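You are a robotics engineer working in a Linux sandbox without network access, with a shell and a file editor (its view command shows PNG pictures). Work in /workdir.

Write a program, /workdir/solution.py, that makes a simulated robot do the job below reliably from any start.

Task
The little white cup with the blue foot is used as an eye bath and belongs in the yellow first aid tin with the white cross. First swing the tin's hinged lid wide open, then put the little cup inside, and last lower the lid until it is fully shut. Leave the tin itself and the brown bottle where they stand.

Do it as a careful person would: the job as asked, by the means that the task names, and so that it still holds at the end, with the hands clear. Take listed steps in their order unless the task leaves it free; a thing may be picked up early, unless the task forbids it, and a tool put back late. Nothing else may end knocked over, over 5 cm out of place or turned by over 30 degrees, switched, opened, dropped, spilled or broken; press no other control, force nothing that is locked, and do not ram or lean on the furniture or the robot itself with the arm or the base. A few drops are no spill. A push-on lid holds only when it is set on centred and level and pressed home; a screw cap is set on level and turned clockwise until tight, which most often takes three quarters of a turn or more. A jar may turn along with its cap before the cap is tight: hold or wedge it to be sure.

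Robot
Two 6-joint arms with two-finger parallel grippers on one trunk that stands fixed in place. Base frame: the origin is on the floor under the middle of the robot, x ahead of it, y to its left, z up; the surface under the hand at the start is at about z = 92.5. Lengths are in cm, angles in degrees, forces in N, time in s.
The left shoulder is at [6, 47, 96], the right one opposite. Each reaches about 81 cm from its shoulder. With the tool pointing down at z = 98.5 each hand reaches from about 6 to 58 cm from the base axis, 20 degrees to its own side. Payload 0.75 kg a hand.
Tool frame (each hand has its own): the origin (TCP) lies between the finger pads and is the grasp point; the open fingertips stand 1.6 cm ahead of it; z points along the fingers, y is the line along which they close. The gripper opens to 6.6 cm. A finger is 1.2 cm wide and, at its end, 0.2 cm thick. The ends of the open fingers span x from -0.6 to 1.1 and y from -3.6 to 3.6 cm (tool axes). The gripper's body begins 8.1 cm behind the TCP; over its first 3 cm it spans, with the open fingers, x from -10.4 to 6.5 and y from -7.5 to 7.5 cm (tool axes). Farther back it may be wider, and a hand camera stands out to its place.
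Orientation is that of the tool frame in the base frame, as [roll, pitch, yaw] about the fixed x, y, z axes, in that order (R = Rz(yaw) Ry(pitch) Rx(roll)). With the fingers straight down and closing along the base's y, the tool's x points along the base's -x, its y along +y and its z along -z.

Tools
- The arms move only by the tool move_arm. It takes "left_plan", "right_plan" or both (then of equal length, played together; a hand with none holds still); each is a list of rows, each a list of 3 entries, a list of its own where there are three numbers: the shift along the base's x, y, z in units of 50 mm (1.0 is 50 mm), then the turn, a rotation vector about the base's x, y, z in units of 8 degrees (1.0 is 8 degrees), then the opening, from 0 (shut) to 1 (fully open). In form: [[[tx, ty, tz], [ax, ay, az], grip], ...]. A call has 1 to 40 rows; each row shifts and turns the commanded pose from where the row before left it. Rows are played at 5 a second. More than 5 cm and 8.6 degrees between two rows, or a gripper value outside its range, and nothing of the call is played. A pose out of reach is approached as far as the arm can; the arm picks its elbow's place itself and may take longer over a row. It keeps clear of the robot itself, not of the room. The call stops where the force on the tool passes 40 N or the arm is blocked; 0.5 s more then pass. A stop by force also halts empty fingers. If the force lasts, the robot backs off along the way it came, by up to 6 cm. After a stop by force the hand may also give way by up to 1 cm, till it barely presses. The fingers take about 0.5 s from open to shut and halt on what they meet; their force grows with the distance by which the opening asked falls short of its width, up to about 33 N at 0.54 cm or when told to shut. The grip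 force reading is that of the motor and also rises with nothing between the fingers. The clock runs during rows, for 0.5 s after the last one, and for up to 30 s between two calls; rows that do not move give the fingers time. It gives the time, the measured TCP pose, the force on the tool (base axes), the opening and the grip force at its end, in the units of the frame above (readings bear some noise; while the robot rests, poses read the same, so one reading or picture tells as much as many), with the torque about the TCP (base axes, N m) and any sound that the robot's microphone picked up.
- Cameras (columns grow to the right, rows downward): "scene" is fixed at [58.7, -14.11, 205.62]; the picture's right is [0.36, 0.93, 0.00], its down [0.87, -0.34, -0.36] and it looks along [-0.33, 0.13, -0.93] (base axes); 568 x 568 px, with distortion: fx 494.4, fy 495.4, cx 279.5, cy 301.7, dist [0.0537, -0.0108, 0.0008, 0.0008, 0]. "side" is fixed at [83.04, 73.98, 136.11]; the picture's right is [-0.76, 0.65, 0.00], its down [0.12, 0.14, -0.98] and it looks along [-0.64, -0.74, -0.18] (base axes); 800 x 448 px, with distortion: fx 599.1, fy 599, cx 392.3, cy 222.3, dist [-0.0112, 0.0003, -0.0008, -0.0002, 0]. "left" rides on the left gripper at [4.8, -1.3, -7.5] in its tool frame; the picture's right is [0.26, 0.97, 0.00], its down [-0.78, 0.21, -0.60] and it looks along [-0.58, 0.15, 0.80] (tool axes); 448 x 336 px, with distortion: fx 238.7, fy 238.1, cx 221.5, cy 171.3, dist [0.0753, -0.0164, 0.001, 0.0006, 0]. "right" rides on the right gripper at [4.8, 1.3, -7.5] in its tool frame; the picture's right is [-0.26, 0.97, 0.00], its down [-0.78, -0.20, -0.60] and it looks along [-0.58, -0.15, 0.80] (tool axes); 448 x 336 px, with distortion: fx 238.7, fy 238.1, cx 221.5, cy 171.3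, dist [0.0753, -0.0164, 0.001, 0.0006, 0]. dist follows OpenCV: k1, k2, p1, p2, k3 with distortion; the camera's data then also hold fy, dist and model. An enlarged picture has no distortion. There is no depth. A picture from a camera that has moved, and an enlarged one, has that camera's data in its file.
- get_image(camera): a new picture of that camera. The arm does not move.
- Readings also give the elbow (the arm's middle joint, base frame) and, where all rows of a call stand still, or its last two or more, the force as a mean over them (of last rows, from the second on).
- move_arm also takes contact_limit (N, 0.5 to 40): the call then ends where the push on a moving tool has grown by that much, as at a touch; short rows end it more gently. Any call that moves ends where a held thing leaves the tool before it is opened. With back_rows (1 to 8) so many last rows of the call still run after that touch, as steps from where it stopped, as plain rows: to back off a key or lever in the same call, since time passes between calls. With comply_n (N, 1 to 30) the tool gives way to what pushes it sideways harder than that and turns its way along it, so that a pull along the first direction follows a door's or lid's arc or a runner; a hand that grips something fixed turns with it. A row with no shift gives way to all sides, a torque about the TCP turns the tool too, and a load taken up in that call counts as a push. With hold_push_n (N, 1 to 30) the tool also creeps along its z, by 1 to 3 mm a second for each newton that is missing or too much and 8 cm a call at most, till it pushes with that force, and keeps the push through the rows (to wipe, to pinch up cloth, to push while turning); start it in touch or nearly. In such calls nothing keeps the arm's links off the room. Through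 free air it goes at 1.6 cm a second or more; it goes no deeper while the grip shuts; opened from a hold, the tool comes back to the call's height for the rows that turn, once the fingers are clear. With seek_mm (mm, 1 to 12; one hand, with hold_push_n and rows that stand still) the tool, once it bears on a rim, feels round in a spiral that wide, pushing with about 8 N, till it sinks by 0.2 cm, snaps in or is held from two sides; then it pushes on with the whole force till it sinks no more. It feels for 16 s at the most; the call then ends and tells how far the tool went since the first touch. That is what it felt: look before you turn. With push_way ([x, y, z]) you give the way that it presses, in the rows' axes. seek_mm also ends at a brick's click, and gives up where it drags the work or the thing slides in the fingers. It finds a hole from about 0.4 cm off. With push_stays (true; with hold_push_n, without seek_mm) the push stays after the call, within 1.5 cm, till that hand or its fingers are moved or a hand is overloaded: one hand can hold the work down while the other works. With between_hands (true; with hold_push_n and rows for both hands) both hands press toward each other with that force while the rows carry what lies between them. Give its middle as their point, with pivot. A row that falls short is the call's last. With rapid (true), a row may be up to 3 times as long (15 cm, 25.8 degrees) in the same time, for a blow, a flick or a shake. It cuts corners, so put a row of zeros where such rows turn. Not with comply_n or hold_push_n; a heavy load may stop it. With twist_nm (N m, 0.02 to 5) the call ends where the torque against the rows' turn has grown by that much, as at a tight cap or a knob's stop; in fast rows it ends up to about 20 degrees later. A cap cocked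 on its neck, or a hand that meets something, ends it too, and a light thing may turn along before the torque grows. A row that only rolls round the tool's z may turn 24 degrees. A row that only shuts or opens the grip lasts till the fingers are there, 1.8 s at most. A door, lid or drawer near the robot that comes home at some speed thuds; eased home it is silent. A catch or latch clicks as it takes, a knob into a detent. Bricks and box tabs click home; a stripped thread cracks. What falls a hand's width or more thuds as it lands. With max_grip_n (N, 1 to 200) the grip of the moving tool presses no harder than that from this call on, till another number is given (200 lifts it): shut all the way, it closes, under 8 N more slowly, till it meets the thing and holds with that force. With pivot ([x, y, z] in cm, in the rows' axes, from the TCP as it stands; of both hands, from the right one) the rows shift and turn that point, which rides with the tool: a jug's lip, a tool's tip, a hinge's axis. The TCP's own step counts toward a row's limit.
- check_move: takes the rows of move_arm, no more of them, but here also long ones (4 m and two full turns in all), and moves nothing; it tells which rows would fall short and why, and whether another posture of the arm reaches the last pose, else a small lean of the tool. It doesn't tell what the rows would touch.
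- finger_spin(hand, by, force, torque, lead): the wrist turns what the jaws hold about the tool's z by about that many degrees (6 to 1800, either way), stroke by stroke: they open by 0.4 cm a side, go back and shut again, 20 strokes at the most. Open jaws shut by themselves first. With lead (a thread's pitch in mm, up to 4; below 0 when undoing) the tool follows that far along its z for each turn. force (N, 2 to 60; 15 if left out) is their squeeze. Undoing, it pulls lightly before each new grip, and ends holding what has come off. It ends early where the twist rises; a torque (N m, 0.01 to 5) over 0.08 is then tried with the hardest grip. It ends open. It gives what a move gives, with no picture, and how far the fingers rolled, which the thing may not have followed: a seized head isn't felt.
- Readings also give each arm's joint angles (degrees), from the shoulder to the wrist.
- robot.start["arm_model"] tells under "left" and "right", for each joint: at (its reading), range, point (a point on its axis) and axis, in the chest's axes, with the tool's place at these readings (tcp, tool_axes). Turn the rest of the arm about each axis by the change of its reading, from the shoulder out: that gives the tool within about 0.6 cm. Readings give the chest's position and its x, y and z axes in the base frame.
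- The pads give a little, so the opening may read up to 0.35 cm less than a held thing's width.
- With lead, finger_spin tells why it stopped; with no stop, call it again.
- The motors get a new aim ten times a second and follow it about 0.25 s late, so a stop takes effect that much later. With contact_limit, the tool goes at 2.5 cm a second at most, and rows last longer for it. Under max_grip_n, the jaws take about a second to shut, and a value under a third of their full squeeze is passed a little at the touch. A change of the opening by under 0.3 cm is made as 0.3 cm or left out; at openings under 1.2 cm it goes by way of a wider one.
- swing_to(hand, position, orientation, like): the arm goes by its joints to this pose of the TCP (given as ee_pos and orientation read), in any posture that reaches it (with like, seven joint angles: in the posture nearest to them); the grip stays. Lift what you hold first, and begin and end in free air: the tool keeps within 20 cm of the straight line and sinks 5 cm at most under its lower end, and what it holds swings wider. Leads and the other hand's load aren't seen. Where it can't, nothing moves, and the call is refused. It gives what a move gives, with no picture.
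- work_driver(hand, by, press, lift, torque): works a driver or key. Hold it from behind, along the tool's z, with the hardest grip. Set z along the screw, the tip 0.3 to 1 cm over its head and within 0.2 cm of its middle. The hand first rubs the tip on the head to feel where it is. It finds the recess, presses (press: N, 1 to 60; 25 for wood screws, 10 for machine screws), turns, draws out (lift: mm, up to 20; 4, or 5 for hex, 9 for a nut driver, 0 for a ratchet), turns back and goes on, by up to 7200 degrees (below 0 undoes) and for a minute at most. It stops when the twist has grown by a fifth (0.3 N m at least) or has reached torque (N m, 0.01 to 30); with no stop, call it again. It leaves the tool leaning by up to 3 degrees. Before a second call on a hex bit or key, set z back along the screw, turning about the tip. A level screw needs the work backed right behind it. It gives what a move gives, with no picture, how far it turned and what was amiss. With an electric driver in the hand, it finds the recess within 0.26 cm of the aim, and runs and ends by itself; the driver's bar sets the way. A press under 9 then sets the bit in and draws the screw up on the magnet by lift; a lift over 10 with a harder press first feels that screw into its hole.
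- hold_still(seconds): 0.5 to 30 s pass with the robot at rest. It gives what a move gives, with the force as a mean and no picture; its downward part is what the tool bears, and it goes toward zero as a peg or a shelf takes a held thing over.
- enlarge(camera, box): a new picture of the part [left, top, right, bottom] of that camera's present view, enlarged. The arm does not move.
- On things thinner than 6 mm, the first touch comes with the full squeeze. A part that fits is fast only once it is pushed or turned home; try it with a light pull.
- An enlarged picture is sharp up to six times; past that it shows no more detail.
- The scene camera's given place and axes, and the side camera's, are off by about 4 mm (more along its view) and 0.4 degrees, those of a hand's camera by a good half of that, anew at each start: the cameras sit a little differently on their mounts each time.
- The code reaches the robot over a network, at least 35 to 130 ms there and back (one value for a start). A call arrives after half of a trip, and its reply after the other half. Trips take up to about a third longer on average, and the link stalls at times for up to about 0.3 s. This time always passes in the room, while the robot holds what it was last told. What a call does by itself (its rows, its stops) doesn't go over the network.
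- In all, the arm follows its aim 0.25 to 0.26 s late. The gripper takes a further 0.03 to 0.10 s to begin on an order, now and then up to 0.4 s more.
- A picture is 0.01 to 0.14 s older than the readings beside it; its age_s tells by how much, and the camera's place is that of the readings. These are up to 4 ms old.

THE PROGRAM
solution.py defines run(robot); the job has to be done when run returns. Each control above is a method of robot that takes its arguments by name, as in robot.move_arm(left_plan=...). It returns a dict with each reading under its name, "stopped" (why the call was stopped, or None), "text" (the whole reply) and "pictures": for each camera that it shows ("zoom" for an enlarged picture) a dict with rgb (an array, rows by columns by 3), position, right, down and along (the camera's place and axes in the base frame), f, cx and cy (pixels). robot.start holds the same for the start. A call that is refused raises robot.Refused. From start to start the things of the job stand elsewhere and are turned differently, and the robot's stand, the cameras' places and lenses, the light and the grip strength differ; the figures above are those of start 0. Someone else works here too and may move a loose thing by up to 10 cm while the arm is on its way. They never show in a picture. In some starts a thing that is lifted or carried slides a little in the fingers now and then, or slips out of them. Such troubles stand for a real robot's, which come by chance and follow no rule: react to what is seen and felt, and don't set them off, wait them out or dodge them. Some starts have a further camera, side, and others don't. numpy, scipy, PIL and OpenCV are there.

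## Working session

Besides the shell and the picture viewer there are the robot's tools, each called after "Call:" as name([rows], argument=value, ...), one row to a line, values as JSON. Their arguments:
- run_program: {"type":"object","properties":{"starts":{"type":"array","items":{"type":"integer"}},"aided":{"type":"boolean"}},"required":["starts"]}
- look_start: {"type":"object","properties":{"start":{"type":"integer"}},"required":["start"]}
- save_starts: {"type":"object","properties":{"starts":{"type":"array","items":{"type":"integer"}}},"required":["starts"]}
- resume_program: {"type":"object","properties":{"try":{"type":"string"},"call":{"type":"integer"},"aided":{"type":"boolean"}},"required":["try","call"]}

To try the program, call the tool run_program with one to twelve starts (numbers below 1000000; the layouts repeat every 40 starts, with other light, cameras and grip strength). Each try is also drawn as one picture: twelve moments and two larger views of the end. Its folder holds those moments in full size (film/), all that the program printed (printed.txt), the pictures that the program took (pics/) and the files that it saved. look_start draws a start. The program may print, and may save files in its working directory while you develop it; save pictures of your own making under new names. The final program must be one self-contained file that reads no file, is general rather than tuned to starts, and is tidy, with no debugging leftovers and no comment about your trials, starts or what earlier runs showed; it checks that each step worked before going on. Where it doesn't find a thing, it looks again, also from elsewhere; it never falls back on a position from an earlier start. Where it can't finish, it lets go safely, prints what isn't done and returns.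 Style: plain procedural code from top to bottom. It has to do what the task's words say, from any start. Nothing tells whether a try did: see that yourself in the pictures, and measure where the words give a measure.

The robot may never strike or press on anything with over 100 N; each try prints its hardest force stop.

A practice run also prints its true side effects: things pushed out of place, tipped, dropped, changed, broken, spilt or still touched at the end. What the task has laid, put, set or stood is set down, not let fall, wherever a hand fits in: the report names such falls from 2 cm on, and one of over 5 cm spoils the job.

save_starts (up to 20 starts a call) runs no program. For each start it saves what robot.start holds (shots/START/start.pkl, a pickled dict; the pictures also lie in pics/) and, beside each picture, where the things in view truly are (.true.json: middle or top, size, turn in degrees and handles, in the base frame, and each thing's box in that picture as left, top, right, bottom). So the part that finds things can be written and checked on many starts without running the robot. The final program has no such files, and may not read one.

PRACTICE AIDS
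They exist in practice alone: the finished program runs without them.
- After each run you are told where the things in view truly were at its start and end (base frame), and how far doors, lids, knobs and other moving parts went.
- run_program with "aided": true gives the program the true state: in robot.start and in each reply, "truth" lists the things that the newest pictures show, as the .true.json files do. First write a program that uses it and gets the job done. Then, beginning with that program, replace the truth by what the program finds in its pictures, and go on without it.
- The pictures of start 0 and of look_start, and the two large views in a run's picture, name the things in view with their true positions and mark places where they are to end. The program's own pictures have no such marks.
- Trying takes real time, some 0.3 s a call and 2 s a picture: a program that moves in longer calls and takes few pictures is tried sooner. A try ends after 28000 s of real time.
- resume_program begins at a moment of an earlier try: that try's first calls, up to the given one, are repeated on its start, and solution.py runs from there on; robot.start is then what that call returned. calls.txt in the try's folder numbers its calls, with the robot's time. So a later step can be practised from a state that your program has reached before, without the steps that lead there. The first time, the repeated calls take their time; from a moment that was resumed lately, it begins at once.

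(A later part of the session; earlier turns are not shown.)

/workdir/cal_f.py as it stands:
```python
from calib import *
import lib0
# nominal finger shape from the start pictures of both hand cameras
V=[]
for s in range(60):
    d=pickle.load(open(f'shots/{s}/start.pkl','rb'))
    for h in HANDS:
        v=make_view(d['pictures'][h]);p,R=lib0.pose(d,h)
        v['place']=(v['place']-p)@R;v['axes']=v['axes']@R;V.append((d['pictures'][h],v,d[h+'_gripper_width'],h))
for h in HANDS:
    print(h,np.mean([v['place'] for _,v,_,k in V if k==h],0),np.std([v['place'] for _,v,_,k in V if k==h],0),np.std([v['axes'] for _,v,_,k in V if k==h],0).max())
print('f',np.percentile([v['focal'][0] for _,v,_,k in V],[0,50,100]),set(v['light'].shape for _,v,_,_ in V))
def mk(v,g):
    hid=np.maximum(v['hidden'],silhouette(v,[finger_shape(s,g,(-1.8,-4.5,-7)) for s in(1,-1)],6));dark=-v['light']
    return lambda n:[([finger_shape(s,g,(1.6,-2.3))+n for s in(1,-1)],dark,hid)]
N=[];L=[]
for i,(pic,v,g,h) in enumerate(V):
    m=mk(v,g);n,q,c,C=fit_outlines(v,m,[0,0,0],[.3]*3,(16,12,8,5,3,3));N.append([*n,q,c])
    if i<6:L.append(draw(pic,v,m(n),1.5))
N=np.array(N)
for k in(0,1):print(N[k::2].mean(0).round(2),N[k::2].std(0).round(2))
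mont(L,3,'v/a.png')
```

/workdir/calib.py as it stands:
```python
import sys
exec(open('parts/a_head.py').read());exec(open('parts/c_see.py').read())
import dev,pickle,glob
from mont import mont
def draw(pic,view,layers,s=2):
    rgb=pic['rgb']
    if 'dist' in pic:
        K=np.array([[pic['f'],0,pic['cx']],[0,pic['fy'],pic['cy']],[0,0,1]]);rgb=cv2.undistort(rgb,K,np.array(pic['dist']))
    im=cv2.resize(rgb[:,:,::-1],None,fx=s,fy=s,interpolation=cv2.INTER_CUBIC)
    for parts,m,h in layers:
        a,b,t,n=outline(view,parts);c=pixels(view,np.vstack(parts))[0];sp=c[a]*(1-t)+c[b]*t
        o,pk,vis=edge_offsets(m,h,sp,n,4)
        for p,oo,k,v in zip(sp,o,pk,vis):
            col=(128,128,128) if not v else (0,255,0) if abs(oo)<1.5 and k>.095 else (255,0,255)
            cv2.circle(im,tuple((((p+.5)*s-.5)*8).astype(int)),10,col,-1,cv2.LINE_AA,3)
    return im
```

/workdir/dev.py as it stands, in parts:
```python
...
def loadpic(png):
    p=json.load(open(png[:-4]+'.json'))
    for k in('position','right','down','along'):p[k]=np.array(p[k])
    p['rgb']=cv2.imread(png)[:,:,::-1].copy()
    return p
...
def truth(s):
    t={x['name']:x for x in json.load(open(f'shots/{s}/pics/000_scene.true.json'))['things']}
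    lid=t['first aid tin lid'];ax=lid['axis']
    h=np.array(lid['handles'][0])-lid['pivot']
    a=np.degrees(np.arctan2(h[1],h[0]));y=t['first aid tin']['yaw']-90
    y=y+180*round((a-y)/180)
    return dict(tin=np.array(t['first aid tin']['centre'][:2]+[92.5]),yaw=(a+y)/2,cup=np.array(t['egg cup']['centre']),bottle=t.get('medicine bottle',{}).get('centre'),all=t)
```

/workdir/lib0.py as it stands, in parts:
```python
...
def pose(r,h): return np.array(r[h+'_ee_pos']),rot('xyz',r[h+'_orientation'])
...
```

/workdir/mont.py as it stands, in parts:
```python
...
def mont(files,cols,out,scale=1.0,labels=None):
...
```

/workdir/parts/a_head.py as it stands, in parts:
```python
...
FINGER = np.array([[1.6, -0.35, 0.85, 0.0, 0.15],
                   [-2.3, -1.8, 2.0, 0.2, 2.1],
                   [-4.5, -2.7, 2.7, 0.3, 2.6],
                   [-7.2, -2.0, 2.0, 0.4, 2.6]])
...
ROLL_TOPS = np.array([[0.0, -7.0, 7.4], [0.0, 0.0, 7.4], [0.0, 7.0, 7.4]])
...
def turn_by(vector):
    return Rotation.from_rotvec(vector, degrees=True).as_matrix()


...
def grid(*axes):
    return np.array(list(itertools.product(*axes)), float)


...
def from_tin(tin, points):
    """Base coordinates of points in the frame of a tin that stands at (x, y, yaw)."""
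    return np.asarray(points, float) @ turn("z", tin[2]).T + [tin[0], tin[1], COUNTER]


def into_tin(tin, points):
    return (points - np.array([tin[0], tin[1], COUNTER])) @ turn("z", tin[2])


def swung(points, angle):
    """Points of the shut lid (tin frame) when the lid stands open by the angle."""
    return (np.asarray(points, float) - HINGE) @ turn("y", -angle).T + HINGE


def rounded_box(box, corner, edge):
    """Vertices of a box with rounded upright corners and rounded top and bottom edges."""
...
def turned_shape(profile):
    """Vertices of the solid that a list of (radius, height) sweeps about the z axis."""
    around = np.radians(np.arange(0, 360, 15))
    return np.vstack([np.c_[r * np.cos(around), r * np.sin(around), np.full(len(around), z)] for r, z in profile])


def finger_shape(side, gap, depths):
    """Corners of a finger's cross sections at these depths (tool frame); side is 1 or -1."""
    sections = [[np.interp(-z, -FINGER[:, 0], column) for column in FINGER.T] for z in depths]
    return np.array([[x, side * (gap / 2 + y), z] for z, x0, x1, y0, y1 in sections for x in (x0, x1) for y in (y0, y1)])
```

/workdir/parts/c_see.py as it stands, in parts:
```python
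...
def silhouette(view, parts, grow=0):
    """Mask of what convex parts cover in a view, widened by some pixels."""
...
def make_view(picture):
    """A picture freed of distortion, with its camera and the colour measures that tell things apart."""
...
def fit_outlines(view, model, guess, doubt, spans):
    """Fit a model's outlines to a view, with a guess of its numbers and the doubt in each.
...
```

View /workdir/v/a.png

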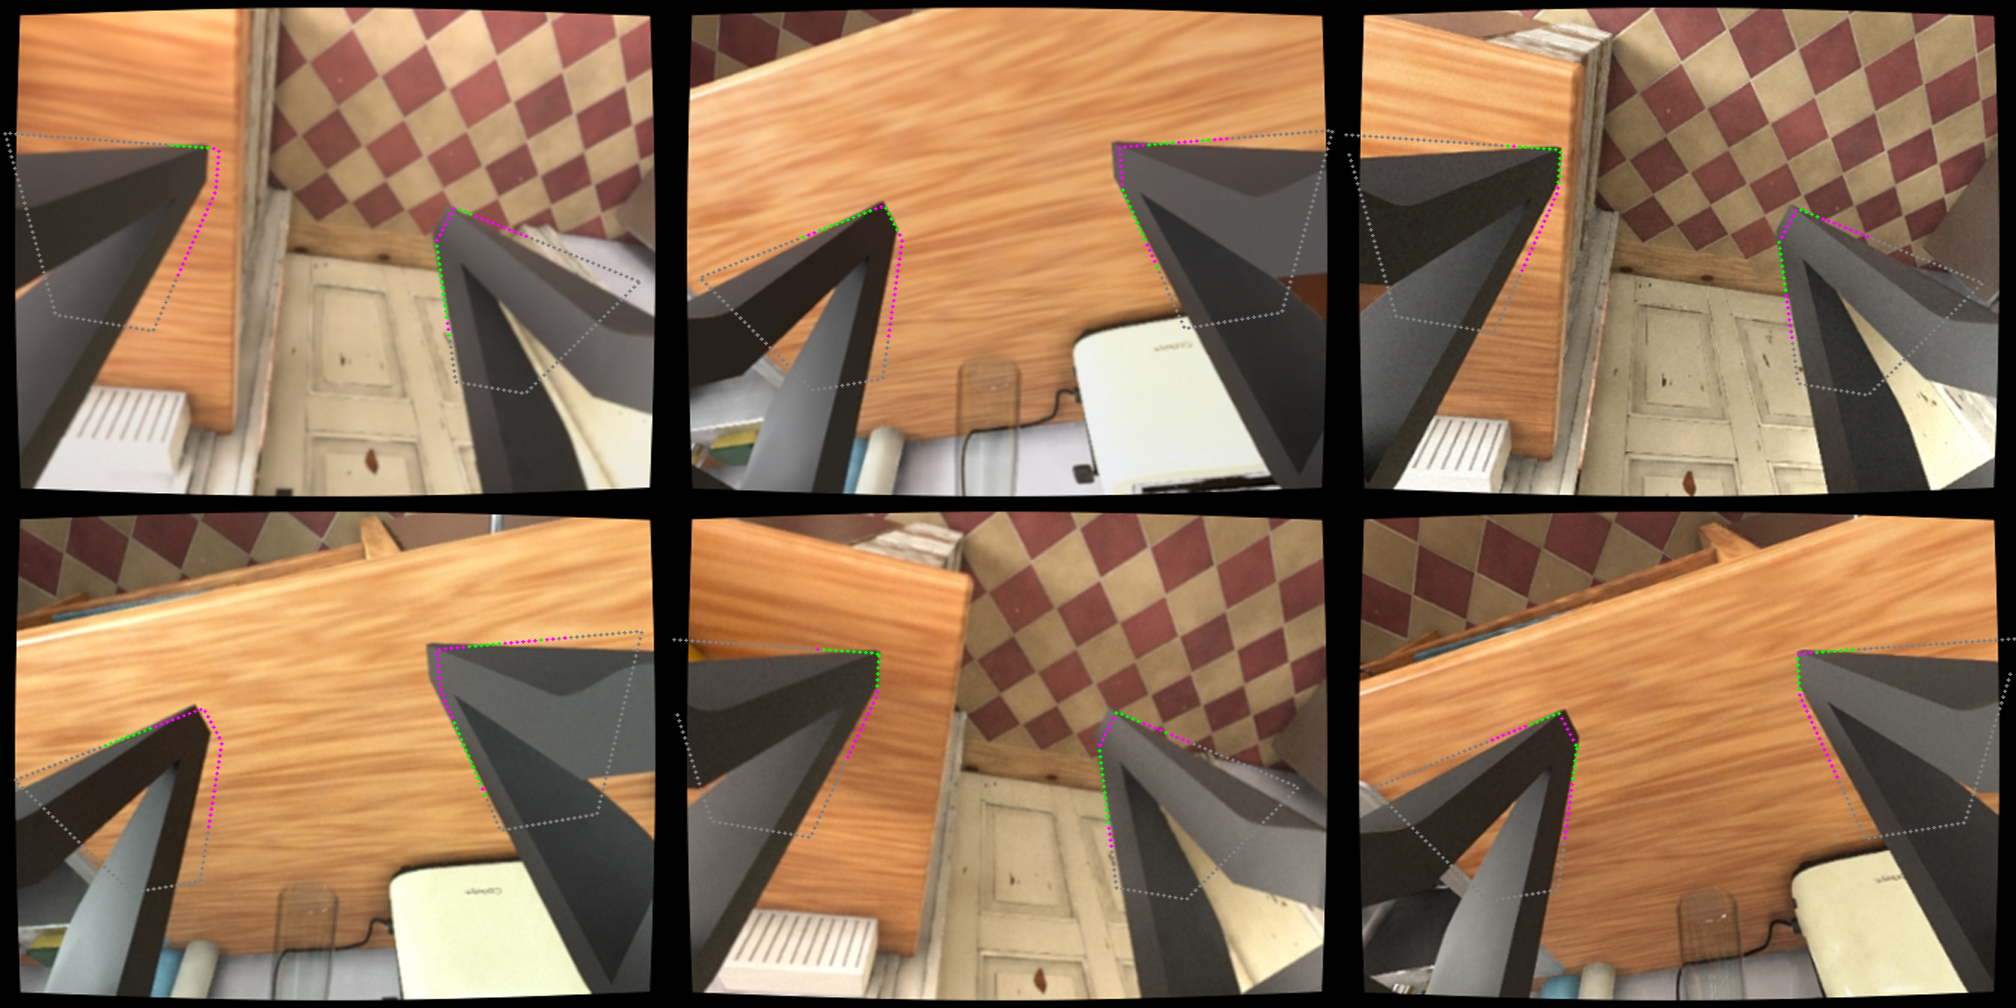

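```bash
cd /workdir; cat >> cal_f.py <<'E'
np.set_printoptions(suppress=True,precision=2,linewidth=160)
F0=FINGER.copy()
def setf(n):
    FINGER[:]=F0;FINGER[0,1:4]+=n[0:3];FINGER[0,4]+=n[2]+n[7];FINGER[1,1:5]+=n[3:7]
sh=np.zeros(8);off=np.zeros((len(V),3))
for it in range(6):
    S=[]
    for i,(pic,v,g,h) in enumerate(V[:60]):
        m0=mk(v,6.6)
        def m(n): setf(n);return m0(off[i])
        S.append(fit_outlines(v,m,sh,[.2]*8,(12,8,5,3))[0])
    sh=np.mean(S,0);setf(sh);N=[]
    for i,(pic,v,g,h) in enumerate(V[:60]):
        n,q,c,C=fit_outlines(v,mk(v,6.6),[0,0,0],[.3]*3,(12,8,5,3,3));N.append([*n,q,c])
    N=np.array(N);off[:60]=N[:,:3]-N[:,:3].mean(0)
print(FINGER[:2]);print(N.mean(0),N.std(0),np.abs(off).max(0))
E
python3 cal_f.py | tail -3
cat > cal_t.py <<'E'
from calib import *
np.set_printoptions(suppress=True,precision=2,linewidth=160)
P=[]
for s in (7,8):
    t=dev.truth(s)
    for n in (2,4):P.append((dev.loadpic(f'runs/003_start{s}/pics/00{n}_zoom.png'),[*t['tin'][:2],t['yaw']],0,None))
log=pickle.load(open('runs/005_start19/log.pkl','rb'))
import lib0
for k,(r,a,z) in enumerate(log):
    t={x['name']:x for x in z['truth']};tin=[*t['first aid tin']['centre'][:2],t['first aid tin']['yaw']-90]
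    if k in(0,1,2,4):P.append((a['pictures']['left'],tin,t['first aid tin lid']['now'],lib0.pose(r,'left')))
    if k in(3,6,9):P.append((z['pictures']['zoom'],tin,t['first aid tin lid']['now'],None))
P.append((dev.loadpic('runs/006_start19/pics/042_zoom.png'),[47.8,12.7,178],99.2,None))
names='bodyw lidback lidfront lidend lidbot lidtop corner edge lidr crossh arm bar rollr'.split()
s0=np.array([5.5,-5.6,6.3,12.15,14.1,16.1,1.0,.4,.4,7.2,4.5,1.5,2.2])
def model(v,tin,lid,n,s,hid):
    f=lambda p:(from_tin(tin,p)-from_tin(tin,[0,0,14]))@turn_by(n[3:6]).T+from_tin(tin,[0,0,14])+n[:3]
    body=f(rounded_box(np.array([[-s[0],-12,0],[s[0],12,14]]),s[6],s[7]))
    l=f(swung(rounded_box(np.array([[s[1],-s[3],s[4]],[s[2],s[3],s[5]]]),s[8],s[8]),lid))
    L=[([body,l],v['yellow'],hid)]
    if into_tin(tin,v['place'])[0]>9:L.append(([f(grid([s[0]],(-a,a),(s[9]-b,s[9]+b))) for a,b in((s[10],s[11]),(s[11],s[10]))],-v['yellow'],hid))
    if lid>90:L.append(([f(turned_shape([(s[12],0)])+r) for r in ROLL_TOPS],-v['yellow'],hid))
    return L
V=[]
for pic,tin,lid,hp in P:
    v=make_view(pic);hid=v['hidden']
    if hp:hid=np.maximum(hid,silhouette(v,[finger_shape(s,6.6,FINGER[:,0])@hp[1].T+hp[0] for s in(1,-1)],5))
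    n=fit_outlines(v,lambda n:model(v,tin,lid,n,s0,hid),np.zeros(6),[1,1,1]+[4 if hp else .5]*3,(30,20,12,8,5))[0]
    V.append([v,tin,lid,hid,n,hp,pic])
s=s0.copy();sd=np.full(len(s),.3)
for it in range(5):
    H=np.diag(1/sd**2);b=H@(s0-s)
    for e in V:
        v,tin,lid,hid,n,hp,pic=e
        x,q,c,C=fit_outlines(v,lambda x:model(v,tin,lid,x[:6],x[6:],hid),np.r_[n,s],np.r_[[1,1,1]+[3 if hp else .5]*3,sd],(6,4,3))
        I=np.linalg.inv(C[6:,6:]);H+=I-np.diag(1/sd**2);b+=I@(x[6:]-s);e[4]=x[:6]
    s=s+np.linalg.solve(H,b)
print(dict(zip(names,s.round(2).tolist())));print(np.sqrt(np.diag(np.linalg.inv(H))))
L=[]
for v,tin,lid,hid,n,hp,pic in V:
    n,q,c,C=fit_outlines(v,lambda n:model(v,tin,lid,n,s,hid),n,[1,1,1]+[4 if hp else .5]*3,(8,5,3,3));print(n,round(q,2),c,bool(hp))
    im=draw(pic,v,model(v,tin,lid,n,s,hid),1.3 if hp else 1);L.append(im[:568,:600] if im.shape[1]<700 else im[:,100:700])
mont(L,4,'v/a.png',.8)
E
python3 cal_t.py
```

```text
[[ 1.6  -0.14  0.86 -0.01  0.17]
 [-2.3  -1.67  1.62  0.44  2.02]]
[ 0.01 -0.03 -0.02  0.95 78.67] [ 0.18  0.17  0.23  0.1  11.84] [0.4  0.46 0.43]
{'bodyw': 5.51, 'lidback': -5.43, 'lidfront': 6.11, 'lidend': 12.23, 'lidbot': 14.12, 'lidtop': 16.51, 'corner': 0.99, 'edge': 0.3, 'lidr': 0.5, 'crossh': 7.9, 'arm': 4.61, 'bar': 1.65, 'rollr': 2.16}
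[0.01 0.02 0.02 0.03 0.03 0.03 0.06 0.04 0.06 0.04 0.03 0.02 0.02]
[ 0.3   0.24 -0.67  0.5   0.41  0.53] 0.8 334 False
[-0.26  0.62 -0.37  0.34  0.21  0.16] 0.85 363 False
[-0.27 -0.95 -0.62 -0.33 -0.07  0.17] 0.93 232 False
[-0.36  0.66 -0.21  0.28 -1.04  0.36] 0.98 420 False
[-1.47 -1.51 -1.68  5.31 -3.05 -3.44] 0.83 129 True
[ 0.54 -0.47 -1.6   5.24 -0.8  -2.35] 0.29 57 True
[-1.44 -1.14 -1.48  5.24 -2.55 -3.74] 0.81 101 True
[-0.02 -0.03 -0.19 -0.31  0.37 -0.05] 0.69 150 False
[-1.09 -0.91 -1.81  5.08 -2.24 -4.06] 0.82 67 True
[ 0.08  0.25  0.   -0.32 -0.21 -0.49] 0.78 180 False
[ 0.03  0.08 -0.18  0.03  0.04 -0.32] 0.72 165 False
[-0.41 -0.61 -0.57  0.46 -0.32 -0.44] 0.75 625 False
```

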